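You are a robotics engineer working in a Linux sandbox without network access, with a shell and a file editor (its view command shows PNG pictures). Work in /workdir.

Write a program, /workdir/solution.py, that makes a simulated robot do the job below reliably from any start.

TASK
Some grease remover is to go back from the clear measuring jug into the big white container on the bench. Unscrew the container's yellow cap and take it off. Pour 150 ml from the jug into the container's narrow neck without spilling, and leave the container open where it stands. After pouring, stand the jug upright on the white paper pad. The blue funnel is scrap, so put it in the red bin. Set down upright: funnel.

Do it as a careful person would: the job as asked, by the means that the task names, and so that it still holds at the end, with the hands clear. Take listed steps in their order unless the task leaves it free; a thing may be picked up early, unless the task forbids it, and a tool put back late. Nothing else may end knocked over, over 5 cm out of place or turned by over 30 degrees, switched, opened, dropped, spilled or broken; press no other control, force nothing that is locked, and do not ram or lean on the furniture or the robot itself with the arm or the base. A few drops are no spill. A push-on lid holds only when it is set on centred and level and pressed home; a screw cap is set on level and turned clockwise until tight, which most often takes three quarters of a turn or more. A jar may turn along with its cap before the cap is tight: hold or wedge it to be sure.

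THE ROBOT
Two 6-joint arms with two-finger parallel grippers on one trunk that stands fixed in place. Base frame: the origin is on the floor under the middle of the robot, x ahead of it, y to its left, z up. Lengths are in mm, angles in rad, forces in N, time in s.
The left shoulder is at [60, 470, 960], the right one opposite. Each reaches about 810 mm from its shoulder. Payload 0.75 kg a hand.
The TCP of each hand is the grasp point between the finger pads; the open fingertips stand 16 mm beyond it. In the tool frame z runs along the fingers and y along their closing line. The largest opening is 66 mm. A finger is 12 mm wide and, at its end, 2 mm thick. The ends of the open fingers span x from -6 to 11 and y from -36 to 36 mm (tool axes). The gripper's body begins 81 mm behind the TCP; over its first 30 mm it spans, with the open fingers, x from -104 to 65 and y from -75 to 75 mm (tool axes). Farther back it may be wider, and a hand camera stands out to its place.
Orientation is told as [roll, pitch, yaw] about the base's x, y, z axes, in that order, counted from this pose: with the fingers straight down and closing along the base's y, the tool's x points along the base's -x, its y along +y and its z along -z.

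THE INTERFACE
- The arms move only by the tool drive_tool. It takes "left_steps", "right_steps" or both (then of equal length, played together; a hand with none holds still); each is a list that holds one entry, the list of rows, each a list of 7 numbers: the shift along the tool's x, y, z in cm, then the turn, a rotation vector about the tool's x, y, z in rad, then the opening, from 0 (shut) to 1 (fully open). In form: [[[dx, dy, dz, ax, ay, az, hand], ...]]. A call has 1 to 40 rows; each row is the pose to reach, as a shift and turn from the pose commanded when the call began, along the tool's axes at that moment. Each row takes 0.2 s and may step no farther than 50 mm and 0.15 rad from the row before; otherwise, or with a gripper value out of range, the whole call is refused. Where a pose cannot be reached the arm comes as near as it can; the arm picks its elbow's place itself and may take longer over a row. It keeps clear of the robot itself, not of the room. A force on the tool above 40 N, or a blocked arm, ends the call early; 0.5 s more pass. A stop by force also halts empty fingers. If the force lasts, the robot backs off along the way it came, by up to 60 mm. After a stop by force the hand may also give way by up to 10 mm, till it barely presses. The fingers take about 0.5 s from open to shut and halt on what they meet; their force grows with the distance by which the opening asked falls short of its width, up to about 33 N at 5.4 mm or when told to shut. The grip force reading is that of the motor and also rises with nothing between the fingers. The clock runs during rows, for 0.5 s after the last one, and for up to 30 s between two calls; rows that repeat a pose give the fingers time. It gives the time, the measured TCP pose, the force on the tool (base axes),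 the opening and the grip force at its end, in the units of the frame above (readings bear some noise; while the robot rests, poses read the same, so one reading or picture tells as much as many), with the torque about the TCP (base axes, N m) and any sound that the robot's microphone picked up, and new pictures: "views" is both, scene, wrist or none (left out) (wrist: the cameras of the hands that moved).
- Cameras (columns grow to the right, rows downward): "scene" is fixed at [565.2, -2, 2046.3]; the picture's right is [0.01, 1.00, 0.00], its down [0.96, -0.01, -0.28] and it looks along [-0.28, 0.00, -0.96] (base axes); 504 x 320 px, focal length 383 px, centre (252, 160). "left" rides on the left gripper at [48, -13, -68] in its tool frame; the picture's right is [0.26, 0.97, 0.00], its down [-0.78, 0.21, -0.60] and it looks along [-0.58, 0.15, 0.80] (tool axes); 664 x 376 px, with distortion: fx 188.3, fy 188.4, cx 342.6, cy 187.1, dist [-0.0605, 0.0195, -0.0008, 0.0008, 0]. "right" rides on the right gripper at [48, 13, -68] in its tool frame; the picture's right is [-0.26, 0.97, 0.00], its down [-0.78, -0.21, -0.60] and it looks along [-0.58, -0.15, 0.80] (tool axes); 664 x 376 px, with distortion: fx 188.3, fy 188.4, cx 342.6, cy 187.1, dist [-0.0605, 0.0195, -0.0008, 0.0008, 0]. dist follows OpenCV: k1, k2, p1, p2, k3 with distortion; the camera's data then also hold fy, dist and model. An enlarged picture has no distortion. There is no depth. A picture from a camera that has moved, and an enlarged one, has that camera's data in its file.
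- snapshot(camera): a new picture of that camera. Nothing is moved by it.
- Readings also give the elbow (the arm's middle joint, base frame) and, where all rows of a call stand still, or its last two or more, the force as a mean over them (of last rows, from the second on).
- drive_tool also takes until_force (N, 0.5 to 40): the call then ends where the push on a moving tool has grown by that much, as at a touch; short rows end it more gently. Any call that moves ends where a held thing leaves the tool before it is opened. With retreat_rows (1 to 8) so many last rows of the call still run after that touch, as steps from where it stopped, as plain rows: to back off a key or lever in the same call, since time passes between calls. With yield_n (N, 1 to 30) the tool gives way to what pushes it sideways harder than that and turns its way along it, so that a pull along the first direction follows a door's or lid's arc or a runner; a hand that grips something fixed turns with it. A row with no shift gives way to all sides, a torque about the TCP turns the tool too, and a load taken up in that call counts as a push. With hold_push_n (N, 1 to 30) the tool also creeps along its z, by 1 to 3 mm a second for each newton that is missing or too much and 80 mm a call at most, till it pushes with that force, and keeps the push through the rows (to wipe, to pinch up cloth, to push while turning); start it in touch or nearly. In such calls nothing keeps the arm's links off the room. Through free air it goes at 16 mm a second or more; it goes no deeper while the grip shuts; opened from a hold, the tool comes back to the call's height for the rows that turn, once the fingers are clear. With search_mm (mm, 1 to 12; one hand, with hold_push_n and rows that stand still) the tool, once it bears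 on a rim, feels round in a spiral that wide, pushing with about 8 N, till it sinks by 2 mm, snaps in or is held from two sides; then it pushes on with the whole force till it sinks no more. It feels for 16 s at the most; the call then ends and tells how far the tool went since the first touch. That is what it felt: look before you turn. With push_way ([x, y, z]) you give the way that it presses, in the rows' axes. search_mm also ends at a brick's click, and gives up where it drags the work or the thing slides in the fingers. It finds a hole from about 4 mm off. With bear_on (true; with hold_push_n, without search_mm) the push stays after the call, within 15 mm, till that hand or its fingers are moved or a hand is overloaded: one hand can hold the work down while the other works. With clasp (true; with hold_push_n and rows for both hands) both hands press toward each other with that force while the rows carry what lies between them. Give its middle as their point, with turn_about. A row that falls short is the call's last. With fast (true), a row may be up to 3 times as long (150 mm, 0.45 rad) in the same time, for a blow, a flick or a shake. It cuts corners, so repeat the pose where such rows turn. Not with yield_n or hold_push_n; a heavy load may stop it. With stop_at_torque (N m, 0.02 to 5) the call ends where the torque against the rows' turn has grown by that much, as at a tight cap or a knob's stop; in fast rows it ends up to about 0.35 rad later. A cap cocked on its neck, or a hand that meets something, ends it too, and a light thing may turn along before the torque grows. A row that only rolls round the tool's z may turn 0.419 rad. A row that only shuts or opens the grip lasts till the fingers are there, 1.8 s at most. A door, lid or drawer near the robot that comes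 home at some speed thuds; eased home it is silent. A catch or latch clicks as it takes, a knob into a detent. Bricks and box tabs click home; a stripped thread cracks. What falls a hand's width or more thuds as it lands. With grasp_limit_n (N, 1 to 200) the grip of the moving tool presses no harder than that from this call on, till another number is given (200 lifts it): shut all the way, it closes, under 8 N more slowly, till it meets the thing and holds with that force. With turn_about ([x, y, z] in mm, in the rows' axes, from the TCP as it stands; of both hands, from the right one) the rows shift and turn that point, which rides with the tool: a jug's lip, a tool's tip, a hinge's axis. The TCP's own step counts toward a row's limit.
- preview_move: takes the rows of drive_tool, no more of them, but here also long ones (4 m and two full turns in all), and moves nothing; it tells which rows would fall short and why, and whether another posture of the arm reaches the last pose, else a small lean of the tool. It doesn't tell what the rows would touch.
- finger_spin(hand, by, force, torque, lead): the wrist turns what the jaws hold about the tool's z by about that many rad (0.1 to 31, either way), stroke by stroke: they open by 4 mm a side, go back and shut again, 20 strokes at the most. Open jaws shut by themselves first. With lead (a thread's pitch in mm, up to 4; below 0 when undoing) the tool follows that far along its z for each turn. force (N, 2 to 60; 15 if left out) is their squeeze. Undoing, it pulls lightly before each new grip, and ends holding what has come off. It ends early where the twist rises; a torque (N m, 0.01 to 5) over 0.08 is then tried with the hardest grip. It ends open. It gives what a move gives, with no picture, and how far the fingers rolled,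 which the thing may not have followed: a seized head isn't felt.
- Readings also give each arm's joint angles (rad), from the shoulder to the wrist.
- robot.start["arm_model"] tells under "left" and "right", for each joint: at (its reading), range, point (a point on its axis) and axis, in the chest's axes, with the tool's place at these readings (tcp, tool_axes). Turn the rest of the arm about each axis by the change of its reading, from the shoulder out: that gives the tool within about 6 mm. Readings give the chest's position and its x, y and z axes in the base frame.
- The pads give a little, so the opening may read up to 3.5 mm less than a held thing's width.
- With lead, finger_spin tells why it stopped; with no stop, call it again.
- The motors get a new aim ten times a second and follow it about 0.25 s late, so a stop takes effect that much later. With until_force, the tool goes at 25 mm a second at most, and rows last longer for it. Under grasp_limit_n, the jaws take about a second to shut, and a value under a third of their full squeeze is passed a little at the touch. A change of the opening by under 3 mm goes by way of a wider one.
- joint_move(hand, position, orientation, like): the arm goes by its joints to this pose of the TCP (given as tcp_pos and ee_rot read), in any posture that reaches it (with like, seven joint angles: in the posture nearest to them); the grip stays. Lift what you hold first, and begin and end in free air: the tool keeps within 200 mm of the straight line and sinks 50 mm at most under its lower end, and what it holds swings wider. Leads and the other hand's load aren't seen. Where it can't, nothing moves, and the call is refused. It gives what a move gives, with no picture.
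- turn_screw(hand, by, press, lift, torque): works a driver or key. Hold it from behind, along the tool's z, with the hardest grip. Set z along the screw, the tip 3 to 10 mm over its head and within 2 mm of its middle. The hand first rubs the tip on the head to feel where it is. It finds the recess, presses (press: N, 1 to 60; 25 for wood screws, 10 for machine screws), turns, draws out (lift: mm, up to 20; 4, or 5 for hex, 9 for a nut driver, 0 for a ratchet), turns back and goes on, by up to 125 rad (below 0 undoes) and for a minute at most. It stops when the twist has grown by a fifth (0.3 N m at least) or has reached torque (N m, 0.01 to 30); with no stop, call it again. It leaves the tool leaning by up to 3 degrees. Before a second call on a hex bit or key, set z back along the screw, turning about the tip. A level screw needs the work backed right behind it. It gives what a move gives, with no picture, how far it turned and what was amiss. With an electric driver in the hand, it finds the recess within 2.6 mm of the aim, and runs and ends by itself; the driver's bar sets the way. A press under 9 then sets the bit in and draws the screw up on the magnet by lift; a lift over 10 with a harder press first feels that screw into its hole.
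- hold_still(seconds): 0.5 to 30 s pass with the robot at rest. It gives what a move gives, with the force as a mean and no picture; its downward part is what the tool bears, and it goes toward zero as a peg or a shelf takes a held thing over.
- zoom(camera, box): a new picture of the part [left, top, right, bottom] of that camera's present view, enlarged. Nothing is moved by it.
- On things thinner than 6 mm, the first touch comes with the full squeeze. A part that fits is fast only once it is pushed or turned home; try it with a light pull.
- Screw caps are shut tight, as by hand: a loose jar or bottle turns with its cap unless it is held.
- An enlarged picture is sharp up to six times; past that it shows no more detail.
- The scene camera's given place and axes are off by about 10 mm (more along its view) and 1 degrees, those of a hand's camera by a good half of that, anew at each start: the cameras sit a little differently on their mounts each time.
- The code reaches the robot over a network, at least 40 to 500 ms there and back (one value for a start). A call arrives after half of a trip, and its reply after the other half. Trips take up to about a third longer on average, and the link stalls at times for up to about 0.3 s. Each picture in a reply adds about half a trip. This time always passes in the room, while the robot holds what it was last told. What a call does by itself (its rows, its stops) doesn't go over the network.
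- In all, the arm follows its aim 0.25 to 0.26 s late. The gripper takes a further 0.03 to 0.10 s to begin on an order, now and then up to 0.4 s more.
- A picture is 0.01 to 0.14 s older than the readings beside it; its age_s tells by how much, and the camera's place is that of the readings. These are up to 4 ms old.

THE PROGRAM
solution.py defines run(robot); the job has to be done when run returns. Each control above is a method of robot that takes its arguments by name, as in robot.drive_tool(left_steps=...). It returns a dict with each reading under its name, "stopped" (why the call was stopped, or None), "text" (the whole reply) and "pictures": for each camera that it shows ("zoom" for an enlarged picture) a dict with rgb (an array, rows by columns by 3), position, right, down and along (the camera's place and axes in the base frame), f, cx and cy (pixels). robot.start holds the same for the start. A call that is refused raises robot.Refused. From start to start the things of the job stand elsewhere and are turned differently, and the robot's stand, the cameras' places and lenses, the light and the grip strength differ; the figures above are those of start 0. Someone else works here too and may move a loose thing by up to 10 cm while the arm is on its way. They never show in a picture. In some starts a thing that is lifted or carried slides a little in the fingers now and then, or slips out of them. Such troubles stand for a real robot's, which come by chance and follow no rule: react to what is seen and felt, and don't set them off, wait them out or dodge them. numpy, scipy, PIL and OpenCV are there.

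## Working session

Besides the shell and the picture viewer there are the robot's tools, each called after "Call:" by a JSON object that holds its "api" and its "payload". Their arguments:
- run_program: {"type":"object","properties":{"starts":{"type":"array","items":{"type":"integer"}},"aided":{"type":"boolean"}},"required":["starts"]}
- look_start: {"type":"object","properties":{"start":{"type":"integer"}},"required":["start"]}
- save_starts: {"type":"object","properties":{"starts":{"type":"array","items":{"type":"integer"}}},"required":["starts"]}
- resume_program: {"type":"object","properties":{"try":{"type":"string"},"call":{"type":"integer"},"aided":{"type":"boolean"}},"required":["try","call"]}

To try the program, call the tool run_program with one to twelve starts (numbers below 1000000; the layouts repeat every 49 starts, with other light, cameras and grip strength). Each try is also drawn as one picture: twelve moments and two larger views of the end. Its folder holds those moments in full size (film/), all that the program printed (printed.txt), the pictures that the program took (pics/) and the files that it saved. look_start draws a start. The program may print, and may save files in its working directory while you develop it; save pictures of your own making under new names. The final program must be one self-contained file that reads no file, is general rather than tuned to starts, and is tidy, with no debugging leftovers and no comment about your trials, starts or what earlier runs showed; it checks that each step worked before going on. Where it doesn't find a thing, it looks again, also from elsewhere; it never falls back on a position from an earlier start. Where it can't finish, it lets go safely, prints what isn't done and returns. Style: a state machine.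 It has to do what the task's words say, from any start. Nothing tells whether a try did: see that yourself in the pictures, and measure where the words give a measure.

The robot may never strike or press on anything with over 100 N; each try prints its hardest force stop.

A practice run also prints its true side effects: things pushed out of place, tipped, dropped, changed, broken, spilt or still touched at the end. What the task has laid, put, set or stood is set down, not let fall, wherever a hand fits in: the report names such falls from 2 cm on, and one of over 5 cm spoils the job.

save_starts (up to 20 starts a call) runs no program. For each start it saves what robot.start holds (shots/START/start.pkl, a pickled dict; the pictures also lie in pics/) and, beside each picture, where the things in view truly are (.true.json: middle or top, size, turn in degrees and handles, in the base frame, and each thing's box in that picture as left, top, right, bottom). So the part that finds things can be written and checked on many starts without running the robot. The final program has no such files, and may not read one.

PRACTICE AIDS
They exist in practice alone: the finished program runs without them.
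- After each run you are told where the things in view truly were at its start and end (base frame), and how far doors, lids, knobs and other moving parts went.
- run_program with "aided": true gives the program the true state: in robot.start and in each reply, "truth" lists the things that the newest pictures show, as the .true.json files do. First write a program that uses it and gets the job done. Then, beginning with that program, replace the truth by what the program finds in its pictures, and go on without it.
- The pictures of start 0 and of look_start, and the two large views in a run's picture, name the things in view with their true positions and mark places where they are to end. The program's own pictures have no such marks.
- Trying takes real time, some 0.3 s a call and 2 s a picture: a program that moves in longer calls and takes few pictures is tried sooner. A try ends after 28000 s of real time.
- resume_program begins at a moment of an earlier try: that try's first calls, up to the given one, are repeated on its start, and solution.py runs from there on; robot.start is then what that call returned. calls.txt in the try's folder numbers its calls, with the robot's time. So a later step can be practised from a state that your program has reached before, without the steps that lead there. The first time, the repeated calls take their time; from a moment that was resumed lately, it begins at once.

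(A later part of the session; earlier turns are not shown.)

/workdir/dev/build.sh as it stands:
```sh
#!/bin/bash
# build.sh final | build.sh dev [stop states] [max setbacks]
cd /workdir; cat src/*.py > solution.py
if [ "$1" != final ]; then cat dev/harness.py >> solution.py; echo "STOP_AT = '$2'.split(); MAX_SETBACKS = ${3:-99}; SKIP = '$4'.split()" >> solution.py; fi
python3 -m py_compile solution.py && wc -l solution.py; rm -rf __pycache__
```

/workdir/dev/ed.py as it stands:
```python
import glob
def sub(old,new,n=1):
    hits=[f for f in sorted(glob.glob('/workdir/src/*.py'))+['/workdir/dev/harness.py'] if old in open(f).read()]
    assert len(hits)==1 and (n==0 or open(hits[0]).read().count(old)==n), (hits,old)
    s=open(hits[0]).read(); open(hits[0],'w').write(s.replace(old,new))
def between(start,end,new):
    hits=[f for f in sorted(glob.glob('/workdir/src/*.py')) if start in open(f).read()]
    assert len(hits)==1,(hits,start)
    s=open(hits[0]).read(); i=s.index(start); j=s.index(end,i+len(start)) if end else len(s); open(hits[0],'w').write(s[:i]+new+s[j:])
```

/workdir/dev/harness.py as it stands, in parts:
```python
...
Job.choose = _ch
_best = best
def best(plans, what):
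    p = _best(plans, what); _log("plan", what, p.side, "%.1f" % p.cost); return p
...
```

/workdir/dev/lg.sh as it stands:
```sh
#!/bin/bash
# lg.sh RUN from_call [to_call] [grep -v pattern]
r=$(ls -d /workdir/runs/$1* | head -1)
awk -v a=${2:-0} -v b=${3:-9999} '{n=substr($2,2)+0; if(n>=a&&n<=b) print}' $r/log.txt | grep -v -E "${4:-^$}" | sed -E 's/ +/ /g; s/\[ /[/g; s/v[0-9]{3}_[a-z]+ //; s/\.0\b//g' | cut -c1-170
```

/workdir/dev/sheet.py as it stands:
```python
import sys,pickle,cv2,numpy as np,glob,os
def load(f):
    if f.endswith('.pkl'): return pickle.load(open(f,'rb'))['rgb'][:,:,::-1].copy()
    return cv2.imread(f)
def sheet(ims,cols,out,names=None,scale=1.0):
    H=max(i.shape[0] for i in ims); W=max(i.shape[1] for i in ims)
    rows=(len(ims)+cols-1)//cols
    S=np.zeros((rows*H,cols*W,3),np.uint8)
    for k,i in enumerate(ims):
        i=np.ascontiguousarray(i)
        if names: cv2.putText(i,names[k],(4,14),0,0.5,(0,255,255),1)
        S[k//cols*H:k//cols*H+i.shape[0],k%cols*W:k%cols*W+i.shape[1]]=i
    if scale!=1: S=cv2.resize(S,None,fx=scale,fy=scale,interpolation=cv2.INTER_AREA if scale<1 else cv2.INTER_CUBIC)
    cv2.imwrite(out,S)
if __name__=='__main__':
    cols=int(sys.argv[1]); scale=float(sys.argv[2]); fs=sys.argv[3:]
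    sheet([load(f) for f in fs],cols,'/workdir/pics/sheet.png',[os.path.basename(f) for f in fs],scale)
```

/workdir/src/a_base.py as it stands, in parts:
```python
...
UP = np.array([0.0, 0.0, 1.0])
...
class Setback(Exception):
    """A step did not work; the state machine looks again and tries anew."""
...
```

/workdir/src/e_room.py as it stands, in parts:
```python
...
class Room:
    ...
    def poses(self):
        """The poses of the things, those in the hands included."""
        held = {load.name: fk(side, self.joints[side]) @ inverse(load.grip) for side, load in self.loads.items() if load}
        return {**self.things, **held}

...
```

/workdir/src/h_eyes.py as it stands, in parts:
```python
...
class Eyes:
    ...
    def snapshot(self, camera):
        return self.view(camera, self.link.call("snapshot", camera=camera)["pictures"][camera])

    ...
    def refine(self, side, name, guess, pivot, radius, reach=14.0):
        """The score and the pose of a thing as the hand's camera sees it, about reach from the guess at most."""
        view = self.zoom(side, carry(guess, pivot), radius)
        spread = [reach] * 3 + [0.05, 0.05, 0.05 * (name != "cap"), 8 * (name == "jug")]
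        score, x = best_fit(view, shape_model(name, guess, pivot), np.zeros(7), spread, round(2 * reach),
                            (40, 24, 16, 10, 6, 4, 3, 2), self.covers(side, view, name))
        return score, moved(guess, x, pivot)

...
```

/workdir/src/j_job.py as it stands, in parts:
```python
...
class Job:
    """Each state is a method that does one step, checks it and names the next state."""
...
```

```bash
cd /workdir; for s in 2 3; do echo == $s; dev/lg.sh 027_start$s 7 999 'examine scene (con|jug|pad)|STATE choose' | cut -c1-140; done
```

```text
== 2
 4.5 #11 examine scene funnel (356 308 800 y0 t0) -> 0.92 (364 309 800 y155 t0) funnel=[337, 340, 862] y154 t0
 4.5 #12 examine scene bin (496 -20 800 y0 t0) -> 0.63 (488 -11 800 y1 t0) bin=[464, 10, 804] y0 tNone
 4.5 #12 STATE take_funnel cpu 12 real 36
 4.5 #12 plan take the funnel left 7.1
 26.1 #13 mv left [410. 323. 970.] err [-1.7 -4.3 1.1] 1.3deg w 39.9 F [-17.1, 4.3, -4.3] bend 1.14
 26.1 #14 refine left funnel 0.77 d [-19.78 24.76 8.28] (343 333 808 y152 t2.5) funnel=[340, 313, 863] y154 t0
 28.3 #15 mv left [395. 354. 966.] err [1.6 2.1 -6.1] 0.6deg w 39.9 F [16.6, -3.6, -2.6] bend 1.24
 29.5 #16 mv left [374. 343. 950.] err [-0.3 -2.4 0.1] 0.3deg w 39.9 F [18.6, -2.1, -1.3] bend 1.36
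 29.5 #17 refine left funnel 0.07 d [-2.74 -13.93 11.92] (334 319 821 y151 t8.8) funnel=[347, 257, 862] y154 t0
 29.5 #17 SETBACK the funnel is not where it was
 29.5 #17 STATE survey cpu 20 real 56
 32.9 #18 mv left [244. 626. 1156.] err [-4.3 -2.7 1.4] 0.3deg w 39.9 F [6.9, 5.3, 10.7] bend 1.51
 32.9 #27 examine scene funnel (364 309 800 y155 t0) -> 0.17 (367 294 800 y-144 t0) funnel=[347, 257, 862] y154 t0
 32.9 #28 examine scene funnel (368 228 800 y0 t0) -> 0.90 (374 226 800 y154 t0) funnel=[347, 257, 862] y154 t0
 32.9 #29 examine scene bin (488 -11 800 y1 t0) -> 0.62 (488 -11 800 y1 t0) bin=[464, 10, 804] y0 tNone
 32.9 #29 STATE take_funnel cpu 32 real 89
 32.9 #29 plan take the funnel left 7.6
 56.8 #30 mv left [347. 268. 970.] err [1.7 -0.1 0.8] 0.3deg w 39.9 F [1.3, 0.8, 7.3] bend 2.16
 56.8 #31 refine left funnel 0.69 d [-25.45 22.72 0.79] (352 251 801 y150 t5.8) funnel=[347, 257, 862] y154 t0
 59 #32 mv left [315. 282. 965.] err [-0.6 -0.2 -1.4] 0.4deg w 39.9 F [11, -2.6, 1.7] bend 2.28
 60.1 #33 mv left [325. 269. 942.] err [-1.6 1.7 -1.6] 0.3deg w 39.9 F [-8.5, 7.1, 0.7] bend 2.28
 60.9 #34 mv left [327. 265. 944.] err [0.5 -2.3 0.2] 0.5deg w 39.9 F [-9.9, 4.6, 0.4] bend 2.27
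 60.9 #35 refine left funnel 0.92 d [5.48 1.41 -0.86] (354 250 800 y151 t1.1) funnel=[347, 257, 862] y154 t0
 62.7 #36 mv left [358. 251. 910.] err [2.9 2.1 1.8] 0.7deg w 39.9 F [-10.7, 3.3, 1.3] bend 2.19
 63.5 #37 mv left [355. 249. 909.] err [0. -0.2 -0.3] 0.3deg w 39.9 F [-10.6, 3.4, 0] bend 2.19
 64.8 #38 grip left [354. 249. 909.] err [-0.8 -0.7 -0.2] 0.6deg w 14.9 F [-10.3, 3, 0] bend 2.18
 66.4 #39 mv left [352. 249. 946.] err [-2.7 0.2 -1.9] 0.8deg w 14.9 F [0.4, 0.4, -9] bend 2.13
 66.4 #39 STATE bin_funnel cpu 39 real 131
 66.4 #39 plan put the funnel in the bin left 7.4
 71 #40 mv left [481. 66. 1076.] err [-0.2 -1.5 -0.7] 0.4deg w 14.9 F [-13.6, 9.9, -2.7] bend 1.17
 71.7 #41 mv left [481. 65. 1074.] err [0.3 -1.8 -2.4] 0.1deg w 14.9 F [9.2, -3.7, 4.1] bend 1.18
 71.7 #42 examine scene bin (488 -11 800 y1 t0) -> 0.42 (492 -13 800 y-2 t0) bin=[464, 10, 804] y0 tNone bin=[464, 10, 862] y0 t0
 71.7 #43 examine scene funnel (488 29 973 y132 t20) -> 0.09 (481 46 973 y125 t20) funnel=[478, 55, 1029] y135 t21
 73.4 #44 mv left [483. 69. 1071.] err [2. 1.6 -5.1] 0.5deg w 14.9 F [12.9, -9.7, 0.6] bend 1.19
 74.3 #45 mv left [480. 66. 1074.] err [-0.7 0.2 -1.3] 0.3deg w 14.9 F [8.8, -6.1, -1.2] bend 1.19
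 75.7 #46 mv left [481. 60. 1059.] err [-0.7 -1.3 8.6] 1.0deg w 14.9 F [-14.4, 10.6, -3.2] bend 1.17
 77.1 #47 mv left [483. 55. 1032.] err [-0.4 0. 8.9] 1.1deg w 14.9 F [-11.5, 10.3, 4.3] bend 1.17
 78.5 #48 mv left [483. 50. 987.] err [-0.7 1.2 -9.2] 1.4deg w 14.9 F [-14.6, 10.5, -0.7] bend 1.16
 79.5 #49 mv left [483. 43. 968.] err [-1.7 0.1 -0.7] 0.7deg w 14.9 F [-15.9, 11.8, 0.3] bend 1.14
 80.9 #50 mv left [485. 29. 951.] err [-2.1 -1.9 -0.9] 0.5deg w 14.9 F [-20.5, 14, -2.2] bend 1.00
 82 #51 mv left [485. 28. 941.] err [-2. -2.6 -1.2] 0.7deg w 14.9 F [2.1, -3.7, 6.6] bend 1.01
 82.8 #52 mv left [486. 29. 939.] err [-1. -2.2 0.7] 0.5deg w 14.9 F [0.1, -2, 7.2] bend 1.02
 83.6 #53 mv left [487. 28. 935.] err [-0.8 -2.3 1.3] 0.5deg w 14.9 F [0, -2.2, 7] bend 1.03
 84.4 #54 mv left [487. 29. 931.] err [-0.9 -2. 0.6] 0.3deg w 14.9 F [0.4, -1.9, 7.4] bend 1.03
 85.2 #55 mv left [487. 29. 927.] err [-0.5 -2. 1.2] 0.3deg w 14.9 F [0.5, -2.5, 7.2] bend 1.04
 86 #56 mv left [487. 29. 923.] err [-0.6 -2.2 1.2] 0.3deg w 14.9 F [0.4, -3.2, 6.5] bend 1.04
 86.7 #57 mv left [487. 28. 920.] err [-0. -2.5 1.5] 0.4deg w 14.9 F [0.8, -2.4, 7.3] bend 1.05
 87.5 #58 mv left [487. 29. 914.] err [-0.4 -2.3 0.4] 0.3deg w 14.9 F [1.1, -3, 6.7] bend 1.05
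 88.3 #59 mv left [487. 28. 913.] err [-0.2 -2.5 3. ] 0.6deg w 14.9 F [0.6, -2.6, 7.3] bend 1.06
 89.1 #60 mv left [488. 27. 913.] err [0.3 -3.6 7.4] 1.2deg w 14.9 F [1.9, -4.1, 9.3] bend 1.06
 90.3 #61 grip left [491. 32. 906.] err [4. 1. 0.] 1.0deg w 26.1 F [-6.3, 4, 3.1] bend 1.07
 91.5 #62 mv left [491. 55. 938.] err [3.1 4.1 -10.4] 1.4deg w 25.7 F [16.2, -12.6, -2.3] bend 1.09
 91.5 #62 STATE survey cpu 40 real 184
 92.9 #63 mv left [482. 90. 1007.] err [-2.3 0.5 0.9] 0.6deg w 25.7 F [-0.4, -0.2, -8] bend 1.09
 97.5 #64 mv left [247. 623. 1159.] err [-0.6 -5.8 4. ] 2.6deg w 25.7 F [7.7, 5.2, 7.9] bend 1.52
 97.5 #73 examine scene funnel (489 25 800 y130 t0) -> 0.81 (506 19 800 y112 t0) funnel=[480, 57, 866] y112 t0
 97.5 #74 examine scene bin (488 -11 800 y1 t0) -> 0.53 (493 -14 800 y0 t0) bin=[471, 10, 804] y0 tNone
 97.5 #74 STATE end cpu 52 real 220
== 3
 4.8 #8 examine scene funnel (416 204 800 y0 t0) -> 0.92 (414 206 800 y21 t0) funnel=[400, 234, 862] y21 t0
 4.8 #10 examine scene bin (596 -52 800 y0 t0) -> 0.30 (625 -68 800 y0 t0) bin=[535, -40, 804] y0 tNone
 4.8 #11 examine scene bin (596 -124 800 y0 t0) -> 0.26 (625 -110 800 y1 t0) bin=[535, -40, 804] y0 tNone
 4.8 #13 examine scene bin (576 16 800 y0 t0) -> 0.48 (556 -61 800 y1 t0) bin=[535, -40, 804] y0 tNone
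 4.8 #15 examine scene bin (660 -84 800 y0 t0) -> 0.30 (625 -68 800 y0 t0) bin=[535, -40, 804] y0 tNone
 4.8 #15 STATE take_funnel cpu 10 real 38
 4.8 #15 plan take the funnel left 42.8
 27.7 #17 mv left [349. 178. 964.] err [-4.3 -4.3 0.8] 1.2deg w 39.9 F [1.2, -1.6, 5.1] bend 1.74
 27.7 #18 refine left funnel 0.64 d [-34.45 17.98 -8.41] (380 226 792 y25 t2) funnel=[400, 234, 862] y21 t0
 30.1 #19 mv left [324. 196. 950.] err [-0.1 1.3 -0.7] 0.2deg w 39.9 F [1.3, -0.4, 4.1] bend 1.79
 31.2 #20 mv left [349. 205. 935.] err [2.1 0.1 0.8] 0.5deg w 39.9 F [-0.7, -1.9, 4.9] bend 1.80
 31.2 #21 refine left funnel 0.73 d [1.39 3.01 4.28] (379 227 796 y20 t2.3) funnel=[400, 234, 862] y21 t0
 33.3 #22 mv left [382. 228. 910.] err [-1.8 0.5 -2.9] 0.5deg w 39.9 F [5.2, -10.7, -4.9] bend 1.90
 34.3 #23 mv left [386. 228. 913.] err [1.3 0.5 0.6] 0.6deg w 39.9 F [6.4, -11.6, -4.8] bend 1.91
 35.9 #24 grip left [386. 228. 913.] err [1.1 0.8 0.8] 0.3deg w 12.5 F [3.2, -6.8, -0.6] bend 1.91
 37.6 #25 mv left [386. 226. 952.] err [1.6 -1. -0.7] 0.2deg w 12.5 F [-0.1, 0.5, -8.9] bend 1.85
 37.6 #25 STATE bin_funnel cpu 13 real 61
 37.6 #25 plan put the funnel in the bin left 40.4
 46.3 #27 mv left [539. 18. 1090.] err [-2.4 -0.8 5.2] 0.5deg w 12.5 F [-17.1, 9.5, -2.8] bend 1.04
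 47.2 #28 mv left [542. 18. 1089.] err [0.3 -0.8 3.8] 0.6deg w 12.5 F [3.6, -2, 5.2] bend 1.03
 48.4 #29 mv left [543. 20. 1081.] err [1.3 1.1 -4.3] 0.6deg w 12.5 F [-11.1, 5.4, -1] bend 1.04
 49.3 #30 mv left [543. 19. 1084.] err [0.9 -0. -0.6] 0.2deg w 12.5 F [-6.5, 4.5, 0.3] bend 1.03
 49.3 #31 examine scene bin (556 -61 800 y1 t0) -> 0.32 (557 -61 800 y0 t0) bin=[535, -40, 804] y0 tNone bin=[535, -40, 862] y0 t0
 49.3 #31 SETBACK the bin is not where it was
 49.3 #31 STATE survey cpu 14 real 79
 49.3 #37 examine scene bin (556 -61 800 y1 t0) -> 0.30 (544 -54 800 y9 t0) bin=[535, -40, 804] y0 tNone bin=[535, -40, 862] y0 t0
 49.3 #38 examine scene bin (572 -144 800 y0 t0) -> 0.23 (595 -117 800 y1 t0) bin=[535, -40, 804] y0 tNone bin=[535, -40, 862] y0 t0
 49.3 #39 examine scene bin (552 -76 800 y0 t0) -> 0.34 (557 -88 800 y-0 t0) bin=[535, -40, 804] y0 tNone bin=[535, -40, 862] y0 t0
 49.3 #40 examine scene bin (544 16 800 y0 t0) -> 0.20 (527 -32 800 y1 t0) bin=[535, -40, 804] y0 tNone bin=[535, -40, 862] y0 t0
 49.3 #41 examine scene bin (624 -96 800 y0 t0) -> 0.25 (622 -54 800 y3 t0) bin=[535, -40, 804] y0 tNone bin=[535, -40, 862] y0 t0
 62.2 #42 mv right [381. -306. 1187.] err [-1.9 4.5 -0.8] 0.8deg w 66.1 F [-13.9, -6.7, -15.5] bend 0.90
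 62.2 #44 examine right bin (556 -61 800 y1 t0) -> 0.48 (516 -50 800 y1 t0) bin=[535, -40, 804] y0 tNone bin=[535, -40, 862] y0 t0
 62.2 #46 examine right bin (568 -88 800 y0 t0) -> 0.23 (559 -92 800 y1 t0) bin=[535, -40, 804] y0 tNone bin=[535, -40, 862] y0 t0
 62.2 #48 examine right bin (624 -44 800 y0 t0) -> 0.29 (623 -11 800 y2 t0) bin=[535, -40, 804] y0 tNone bin=[535, -40, 862] y0 t0
 62.2 #50 examine right bin (516 -136 800 y0 t0) -> 0.48 (515 -51 800 y2 t0) bin=[535, -40, 804] y0 tNone bin=[535, -40, 862] y0 t0
 62.2 #52 examine right bin (556 -16 800 y0 t0) -> 0.52 (515 -51 800 y1 t0) bin=[535, -40, 804] y0 tNone bin=[535, -40, 862] y0 t0
 71.2 #53 mv right [246. -634. 1156.] err [-1.6 -5.6 1.2] 0.8deg w 66.1 F [7.7, -5.4, 10.6] bend 1.50
 71.2 #53 STATE bin_funnel cpu 23 real 150
 71.2 #53 SETBACK no way to put the funnel in the bin
```

View /workdir/runs/027_start3/film.png

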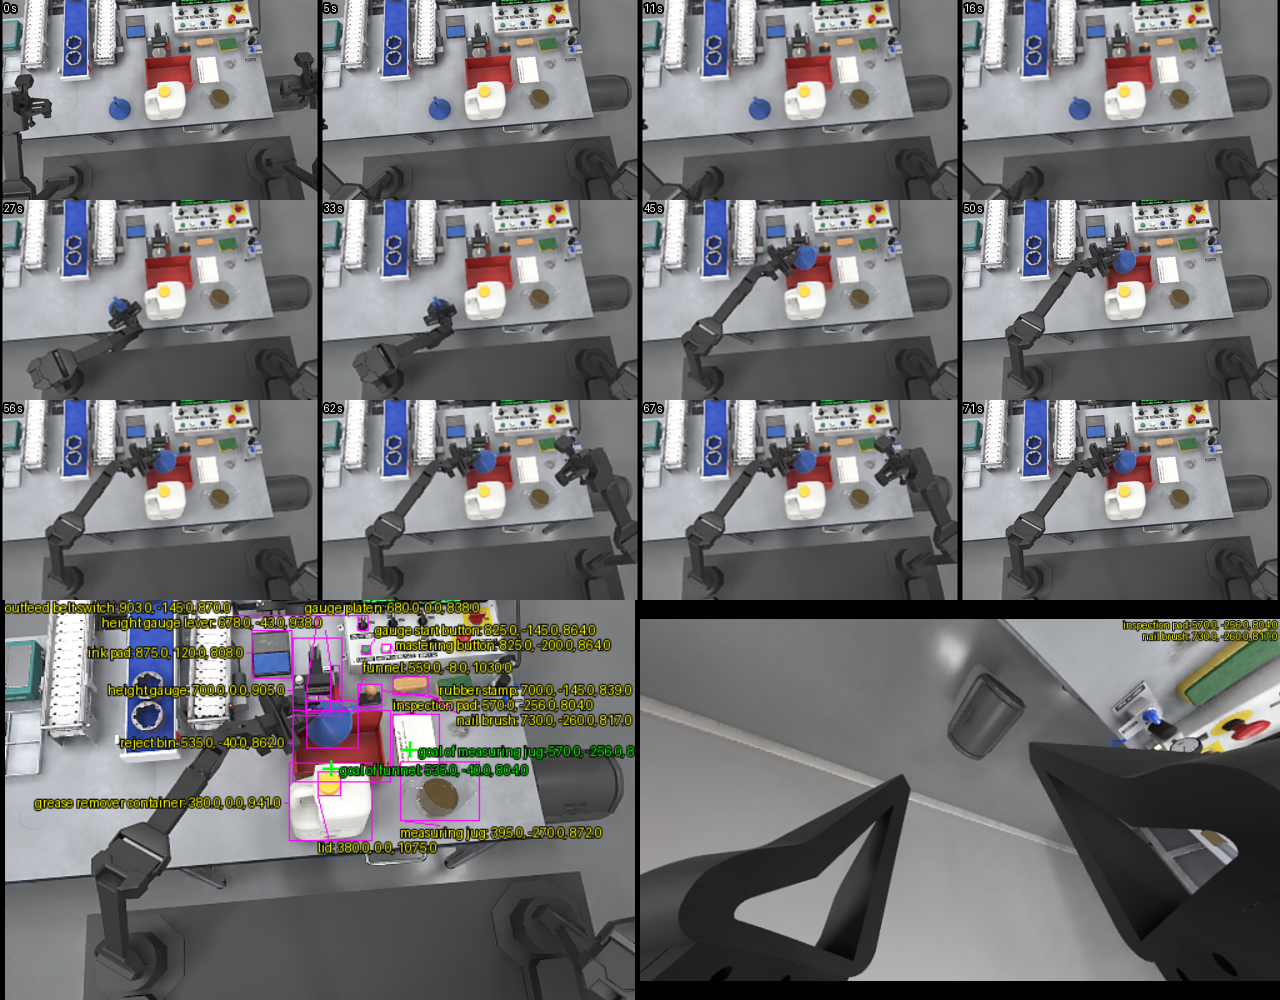

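```bash
cd /workdir; cat > /tmp/e.py <<'EOF'
exec(open('/workdir/dev/ed.py').read())
sub('''_best = best
''','''_oo = Job.offset_over
def _o2(s, arm):
    if arm.side == "left":
        s.eyes.snapshot("left"); v = _LAST[0]; _pk.dump(dict(v.raw, things=s.room.poses(), picture=dict(v.raw["picture"], rgb=cv2.imencode(".png", v.raw["picture"]["rgb"])[1])), open("binview.pk", "wb"))
        for n, piv, r in (("bin", UP * 60, 170), ("funnel", UP * 45, 90)):
            s.eyes.refine("left", n, s.room.poses()[n], piv, r, 14.0)
        raise Setback("enough")
    return _oo(s, arm)
Job.offset_over = _o2
_best = best
''')
EOF
python3 /tmp/e.py; dev/build.sh dev "" 0 "open pour stand"
```

```text
1895 solution.py
```

Call:
{"api": "run_program", "payload": {"starts": [0,3,6,12,15,27], "aided": true}}

```text
start 0: the program ran to its end; ended at 43 s after 22 calls; force stops 0; side effects: funnel is still touched; picture: runs/028_start0/film.png
truly, at the start (base frame, mm): grease remover container middle [353.0, 58.0, 941.0], turned -164.0 degrees; measuring jug middle [339.0, -191.0, 872.0], turned -72.0 degrees; inspection pad middle [527.0, -143.0, 804.0], turned -30.0 degrees; funnel middle [514.0, 403.0, 862.0], turned 168.0 degrees; reject bin top [555.0, 90.0, 804.0], turned 0.0 degrees; lid middle [353.0, 58.0, 1075.0], turned -165.0 degrees
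truly, at the end (base frame, mm): grease remover container middle [353.0, 58.0, 941.0], turned -164.0 degrees; measuring jug middle [339.0, -191.0, 872.0], turned -72.0 degrees; inspection pad middle [527.0, -143.0, 804.0], turned -30.0 degrees; funnel middle [526.0, 142.0, 1019.0], turned 130.0 degrees; lid middle [353.0, 58.0, 1075.0], turned -165.0 degrees; height gauge lever middle [698.0, 87.0, 938.0], turned to -0.0 degrees (shut 0.0, open 60.0); reject bin middle [555.0, 90.0, 862.0], turned 0.0 degrees; gauge platen middle [700.0, 130.0, 838.0], slid to -0.0 (shut 0.0, open 55.0); height gauge middle [720.0, 130.0, 905.0], turned -90.0 degrees; height gauge zero button middle [785.0, 175.0, 839.0], slid to -0.0 (shut 0.0, open 4.0); rubber stamp middle [720.0, -15.0, 839.0], turned -90.0 degrees; gauge start button middle [825.0, -45.0, 864.0], slid to -0.0 (shut 0.0, open 4.0); nail brush middle [750.0, -130.0, 817.0], turned -88.0 degrees; mastering button middle [825.0, -100.0, 864.0], slid to -0.0 (shut 0.0, open 4.0); steel ring middle [657.0, 540.0, 893.0], turned -20.0 degrees
truly, parts that move: gauge platen slides from 0 (shut) to 55 (open) mm: -0 at the start, -0 to -0 on the way, -0 at the end; height gauge lever turns from 0 (shut) to 60 (open) degrees: -0 at the start, -0 to -0 on the way, -0 at the end; height gauge zero button slides from 0 (shut) to 4 (open) mm: -0 at the start, -0 to -0 on the way, -0 at the end; gauge start button slides from 0 (shut) to 4 (open) mm: -0 at the start, -0 to -0 on the way, -0 at the end; mastering button slides from 0 (shut) to 4 (open) mm: -0 at the start, -0 to -0 on the way, -0 at the end
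#22 bin_funnel: enough
Not done: the funnel is not upright in the bin
Poured 0 ml
ml None 350.0 real 69

start 3: the program ran to its end; ended at 48 s after 31 calls; force stops 0; side effects: funnel is still touched; picture: runs/028_start3/film.png
truly, at the start (base frame, mm): grease remover container middle [380.0, 0.0, 941.0], turned 90.0 degrees; measuring jug middle [395.0, -270.0, 872.0], turned 81.0 degrees; inspection pad middle [570.0, -256.0, 804.0], turned 0.0 degrees; funnel middle [400.0, 234.0, 862.0], turned 21.0 degrees; reject bin top [535.0, -40.0, 804.0], turned 0.0 degrees; steel ring middle [657.0, 440.0, 893.0], turned -20.0 degrees
truly, at the end (base frame, mm): grease remover container middle [380.0, 0.0, 941.0], turned 90.0 degrees; measuring jug middle [395.0, -270.0, 872.0], turned 81.0 degrees; inspection pad middle [570.0, -256.0, 804.0], turned 0.0 degrees; funnel middle [558.0, -7.0, 1030.0], turned -69.0 degrees; reject bin top [535.0, -40.0, 804.0], turned 0.0 degrees; lid middle [380.0, 0.0, 1075.0], turned 90.0 degrees; height gauge lever middle [678.0, -43.0, 938.0], turned to -0.0 degrees (shut 0.0, open 60.0); reject bin middle [535.0, -40.0, 862.0], turned 0.0 degrees; height gauge middle [700.0, 0.0, 905.0], turned -90.0 degrees; gauge platen middle [680.0, 0.0, 838.0], slid to -0.0 (shut 0.0, open 55.0); height gauge zero button middle [765.0, 45.0, 839.0], slid to -0.0 (shut 0.0, open 4.0); rubber stamp middle [700.0, -145.0, 839.0], turned -90.0 degrees; gauge start button middle [825.0, -145.0, 864.0], slid to -0.0 (shut 0.0, open 4.0); mastering button middle [825.0, -200.0, 864.0], slid to -0.0 (shut 0.0, open 4.0); nail brush middle [730.0, -260.0, 817.0], turned -88.0 degrees; ink pad middle [875.0,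 120.0, 808.0], turned -90.0 degrees
truly, parts that move: height gauge lever turns from 0 (shut) to 60 (open) degrees: -0 at the start, -0 to -0 on the way, -0 at the end; gauge platen slides from 0 (shut) to 55 (open) mm: -0 at the start, -0 to -0 on the way, -0 at the end; height gauge zero button slides from 0 (shut) to 4 (open) mm: -0 at the start, -0 to -0 on the way, -0 at the end; gauge start button slides from 0 (shut) to 4 (open) mm: -0 at the start, -0 to -0 on the way, -0 at the end; mastering button slides from 0 (shut) to 4 (open) mm: -0 at the start, -0 to -0 on the way, -0 at the end; outfeed belt switch turns from 0 (shut) to 60 (open) degrees: 0 at the start, 0 to 0 on the way, 0 at the end
#31 bin_funnel: enough
Not done: the funnel is not upright in the bin
Poured 0 ml
ml None 350.0 real 76

start 6: the program ran to its end; ended at 46 s after 24 calls; force stops 0; side effects: funnel is still touched; picture: runs/028_start6/film.png
truly, at the start (base frame, mm): grease remover container middle [283.0, -56.0, 941.0], turned -92.0 degrees; measuring jug middle [305.0, -243.0, 872.0], turned 7.0 degrees; inspection pad middle [410.0, -480.0, 804.0], turned 126.0 degrees; funnel middle [331.0, 193.0, 862.0], turned -50.0 degrees; reject bin top [467.0, -40.0, 804.0], turned 0.0 degrees; steel ring middle [607.0, 440.0, 893.0], turned -20.0 degrees; air valve middle [592.0, -500.0, 860.0], turned to 0.0 degrees (shut 0.0, open 90.0); lid middle [283.0, -56.0, 1075.0], turned -92.0 degrees
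truly, at the end (base frame, mm): grease remover container middle [283.0, -56.0, 941.0], turned -92.0 degrees; measuring jug middle [305.0, -243.0, 872.0], turned 7.0 degrees; inspection pad middle [410.0, -480.0, 804.0], turned 126.0 degrees; funnel middle [447.0, -5.0, 1036.0], turned -118.0 degrees; lid middle [283.0, -56.0, 1075.0], turned -92.0 degrees; height gauge lever middle [610.0, -43.0, 938.0], turned to -0.0 degrees (shut 0.0, open 60.0); reject bin middle [467.0, -40.0, 862.0], turned 0.0 degrees; gauge platen middle [612.0, 0.0, 838.0], slid to -0.0 (shut 0.0, open 55.0); height gauge middle [632.0, 0.0, 905.0], turned -90.0 degrees; height gauge zero button middle [697.0, 45.0, 839.0], slid to -0.0 (shut 0.0, open 4.0); rubber stamp middle [632.0, -145.0, 839.0], turned -90.0 degrees; gauge start button middle [775.0, -145.0, 864.0], slid to -0.0 (shut 0.0, open 4.0); nail brush middle [662.0, -260.0, 817.0], turned -88.0 degrees; tool drawer middle [403.0, -180.0, 687.0], slid to 0.0 (shut 0.0, open 360.0); mastering button middle [775.0, -200.0, 864.0], slid to -0.0 (shut 0.0, open 4.0); ink pad middle [807.0, 120.0, 808.0], turned -90.0 degrees
truly, parts that move: air valve turns from 0 (shut) to 90 (open) degrees: 0 at the start, 0 to 0 on the way, 0 at the end; height gauge lever turns from 0 (shut) to 60 (open) degrees: -0 at the start, -0 to -0 on the way, -0 at the end; gauge platen slides from 0 (shut) to 55 (open) mm: -0 at the start, -0 to -0 on the way, -0 at the end; height gauge zero button slides from 0 (shut) to 4 (open) mm: -0 at the start, -0 to -0 on the way, -0 at the end; tool drawer slides from 0 (shut) to 360 (open) mm: 0 at the start, 0 to 0 on the way, 0 at the end; gauge start button slides from 0 (shut) to 4 (open) mm: -0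 at the start, -0 to -0 on the way, -0 at the end; mastering button slides from 0 (shut) to 4 (open) mm: -0 at the start, -0 to -0 on the way, -0 at the end
#24 bin_funnel: enough
Not done: the funnel is not upright in the bin
Poured 0 ml
ml None 350.0 real 66

start 12: the program ran to its end; ended at 45 s after 25 calls; force stops 0; side effects: funnel is still touched; picture: runs/028_start12/film.png
truly, at the start (base frame, mm): grease remover container middle [360.0, 0.0, 941.0], turned 90.0 degrees; measuring jug middle [350.0, -287.0, 872.0], turned -85.0 degrees; inspection pad middle [527.0, -269.0, 804.0], turned -13.0 degrees; funnel middle [523.0, 193.0, 862.0], turned 8.0 degrees; reject bin top [515.0, -40.0, 804.0], turned 0.0 degrees; steel ring middle [657.0, 440.0, 893.0], turned -20.0 degrees
truly, at the end (base frame, mm): grease remover container middle [360.0, 0.0, 941.0], turned 90.0 degrees; measuring jug middle [350.0, -287.0, 872.0], turned -85.0 degrees; inspection pad middle [527.0, -269.0, 804.0], turned -13.0 degrees; funnel middle [509.0, 46.0, 1038.0], turned -62.0 degrees; reject bin top [515.0, -40.0, 804.0], turned 0.0 degrees; lid middle [360.0, 0.0, 1075.0], turned 90.0 degrees; height gauge lever middle [658.0, -43.0, 938.0], turned to -0.0 degrees (shut 0.0, open 60.0); reject bin middle [515.0, -40.0, 862.0], turned 0.0 degrees; gauge platen middle [660.0, 0.0, 838.0], slid to -0.0 (shut 0.0, open 55.0); height gauge middle [680.0, 0.0, 905.0], turned -90.0 degrees; rubber stamp middle [680.0, -145.0, 839.0], turned -90.0 degrees; ink pad middle [855.0, 120.0, 808.0], turned -90.0 degrees; steel ring middle [657.0, 440.0, 893.0], turned -20.0 degrees
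truly, parts that move: gauge platen slides from 0 (shut) to 55 (open) mm: -0 at the start, -0 to -0 on the way, -0 at the end; height gauge lever turns from 0 (shut) to 60 (open) degrees: -0 at the start, -0 to -0 on the way, -0 at the end; height gauge zero button slides from 0 (shut) to 4 (open) mm: -0 at the start, -0 to -0 on the way, -0 at the end; tool drawer slides from 0 (shut) to 360 (open) mm: 0 at the start, 0 to 0 on the way, 0 at the end; gauge start button slides from 0 (shut) to 4 (open) mm: -0 at the start, -0 to -0 on the way, -0 at the end
#25 bin_funnel: enough
Not done: the funnel is not upright in the bin
Poured 0 ml
ml None 350.0 real 64

start 15: the program ran to its end; ended at 42 s after 22 calls; force stops 0; side effects: funnel is still touched; picture: runs/028_start15/film.png
truly, at the start (base frame, mm): grease remover container middle [397.0, 6.0, 941.0], turned -87.0 degrees; measuring jug middle [382.0, -248.0, 872.0], turned 98.0 degrees; inspection pad middle [594.0, -275.0, 804.0], turned 2.0 degrees; funnel middle [495.0, 328.0, 862.0], turned -99.0 degrees; reject bin top [562.0, 10.0, 804.0], turned 0.0 degrees
truly, at the end (base frame, mm): grease remover container middle [397.0, 6.0, 941.0], turned -87.0 degrees; measuring jug middle [382.0, -248.0, 872.0], turned 98.0 degrees; inspection pad middle [594.0, -275.0, 804.0], turned 2.0 degrees; funnel middle [575.0, 58.0, 1033.0], turned -70.0 degrees; lid middle [397.0, 6.0, 1075.0], turned -87.0 degrees; height gauge lever middle [705.0, 7.0, 938.0], turned to -0.0 degrees (shut 0.0, open 60.0); reject bin middle [562.0, 10.0, 862.0], turned 0.0 degrees; gauge platen middle [707.0, 50.0, 838.0], slid to -0.0 (shut 0.0, open 55.0); height gauge middle [727.0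, 50.0, 905.0], turned -90.0 degrees; height gauge zero button middle [792.0, 95.0, 839.0], slid to -0.0 (shut 0.0, open 4.0); rubber stamp middle [727.0, -95.0, 839.0], turned -90.0 degrees; gauge start button middle [875.0, -95.0, 864.0], slid to -0.0 (shut 0.0, open 4.0); ink pad middle [902.0, 170.0, 808.0], turned -90.0 degrees; nail brush middle [757.0, -210.0, 817.0], turned -88.0 degrees; mastering button middle [875.0, -150.0, 864.0], slid to -0.0 (shut 0.0, open 4.0)
truly, parts that move: gauge platen slides from 0 (shut) to 55 (open) mm: -0 at the start, -0 to -0 on the way, -0 at the end; height gauge zero button slides from 0 (shut) to 4 (open) mm: -0 at the start, -0 to -0 on the way, -0 at the end; height gauge lever turns from 0 (shut) to 60 (open) degrees: -0 at the start, -0 to -0 on the way, -0 at the end; gauge start button slides from 0 (shut) to 4 (open) mm: -0 at the start, -0 to -0 on the way, -0 at the end; mastering button slides from 0 (shut) to 4 (open) mm: -0 at the start, -0 to -0 on the way, -0 at the end
#22 bin_funnel: enough
Not done: the funnel is not upright in the bin
Poured 0 ml
ml None 350.0 real 61

start 27: the program ran to its end; ended at 40 s after 24 calls; force stops 0; side effects: funnel is still touched; picture: runs/028_start27/film.png
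truly, at the start (base frame, mm): grease remover container middle [284.0, 0.0, 941.0], turned 90.0 degrees; measuring jug middle [291.0, -298.0, 872.0], turned -85.0 degrees; inspection pad middle [462.0, -469.0, 804.0], turned -69.0 degrees; funnel middle [365.0, 198.0, 862.0], turned -30.0 degrees; reject bin top [439.0, -40.0, 804.0], turned 0.0 degrees; steel ring middle [607.0, 440.0, 893.0], turned -20.0 degrees; air valve middle [592.0, -500.0, 860.0], turned to 0.0 degrees (shut 0.0, open 90.0)
truly, at the end (base frame, mm): grease remover container middle [284.0, 0.0, 941.0], turned 90.0 degrees; measuring jug middle [291.0, -298.0, 872.0], turned -85.0 degrees; inspection pad middle [462.0, -469.0, 804.0], turned -69.0 degrees; funnel middle [416.0, 11.0, 1019.0], turned -71.0 degrees; reject bin top [439.0, -40.0, 804.0], turned 0.0 degrees; lid middle [284.0, 0.0, 1075.0], turned 90.0 degrees; height gauge lever middle [582.0, -43.0, 938.0], turned to -0.0 degrees (shut 0.0, open 60.0); reject bin middle [439.0, -40.0, 862.0], turned 0.0 degrees; gauge platen middle [584.0, 0.0, 838.0], slid to -0.0 (shut 0.0, open 55.0); height gauge middle [604.0, 0.0, 905.0], turned -90.0 degrees; height gauge zero button middle [669.0, 45.0, 839.0], slid to -0.0 (shut 0.0, open 4.0); rubber stamp middle [604.0, -145.0, 839.0], turned -90.0 degrees; tool drawer middle [403.0, -180.0, 687.0], slid to 0.0 (shut 0.0, open 360.0); nail brush middle [634.0, -260.0, 817.0], turned -88.0 degrees; ink pad middle [779.0, 120.0, 808.0], turned -90.0 degrees; gauge start button middle [775.0, -145.0, 864.0], slid to -0.0 (shut 0.0, open 4.0)
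truly, parts that move: air valve turns from 0 (shut) to 90 (open) degrees: 0 at the start, 0 to 0 on the way, 0 at the end; gauge platen slides from 0 (shut) to 55 (open) mm: -0 at the start, -0 to -0 on the way, -0 at the end; height gauge lever turns from 0 (shut) to 60 (open) degrees: -0 at the start, -0 to -0 on the way, -0 at the end; tool drawer slides from 0 (shut) to 360 (open) mm: 0 at the start, 0 to 0 on the way, 0 at the end; gauge start button slides from 0 (shut) to 4 (open) mm: -0 at the start, -0 to -0 on the way, -0 at the end; height gauge zero button slides from 0 (shut) to 4 (open) mm: -0 at the start, -0 to -0 on the way, -0 at the end
#24 bin_funnel: enough
Not done: the funnel is not upright in the bin
Poured 0 ml
ml None 350.0 real 71
```

```bash
cd /workdir; grep -h -E "plan|refine left (bin|funnel)" runs/028*/log.txt | sed -E 's/ +/ /g; s/v[0-9]{3}_[a-z]+ //; s/\.0\b//g; s/ bin=.*//' | grep -v "^ [23][0-9]\.[0-9] #[0-9]* refine" | cut -c1-120;  python3 dev/sheet.py 3 0.85 $(ls runs/028*/v*rbin.jpg)
```

```text
 4.8 #9 plan take the funnel left 4.2
 35 #17 plan put the funnel in the bin left 4
 41.4 #21 refine left bin 0.41 d [14.36 -9.08 2.17] (547 85 802 y-0 t2.5)
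 41.4 #22 refine left funnel 0.81 d [ 0.39 -1.05 -6.07] (538 115 970 y132 t21.4) funnel=[526, 142, 1019] y130 t20
 4.7 #9 plan take the funnel left 11.6
 31.7 #18 plan put the funnel in the bin left 9.2
 43.9 #24 refine left bin 0.28 d [ 14.05 -22.95 -14.09] (529 -32 786 y-1 t4.1)
 43.9 #25 refine left funnel 0.55 d [-1.33 -0.58 -3.63] (511 29 970 y-64 t20.7) funnel=[509, 46, 1038] y-62 t23
 5 #8 plan take the funnel left 16.6
 33.1 #17 plan put the funnel in the bin left 14.2
 4.6 #11 plan take the funnel left 5.8
 33 #19 plan put the funnel in the bin left 5.4
 39 #23 refine left bin 0.44 d [31.88 14.53 2.84] (446 -17 803 y0 t6.8)
 39 #24 refine left funnel 0.81 d [ 0.65 1.14 -4.58] (414 -1 970 y-69 t19.1) funnel=[416, 11, 1019] y-71 t17
 4.7 #15 plan take the funnel left 42.8
 36.9 #25 plan put the funnel in the bin left 40.4
 46.6 #30 refine left bin 0.21 d [ 26. 14.07 -11.81] (584 -47 788 y19 t1.9)
 46.6 #31 refine left funnel 0.14 d [ 3.42 11.07 24.92] (558 -7 1000 y-72 t18.9) funnel=[558, -7, 1030] y-69 t19
 4.6 #8 plan take the funnel left 5.6
 30 #15 refine left funnel 0.89 d [ 0.35 -0.33 0.39] (326 209 800 y-49 t0.8) funnel=[331, 193, 862] y-50 t0
 35 #18 plan put the funnel in the bin left 5.5
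 44.9 #23 refine left bin 0.44 d [ 4.07 -3.59 -2.01] (467 -39 798 y1 t0.9)
 44.9 #24 refine left funnel 0.90 d [ 1.22 -0.85 0.43] (462 -16 977 y-118 t20.7) funnel=[447, -5, 1036] y-118 t20
```

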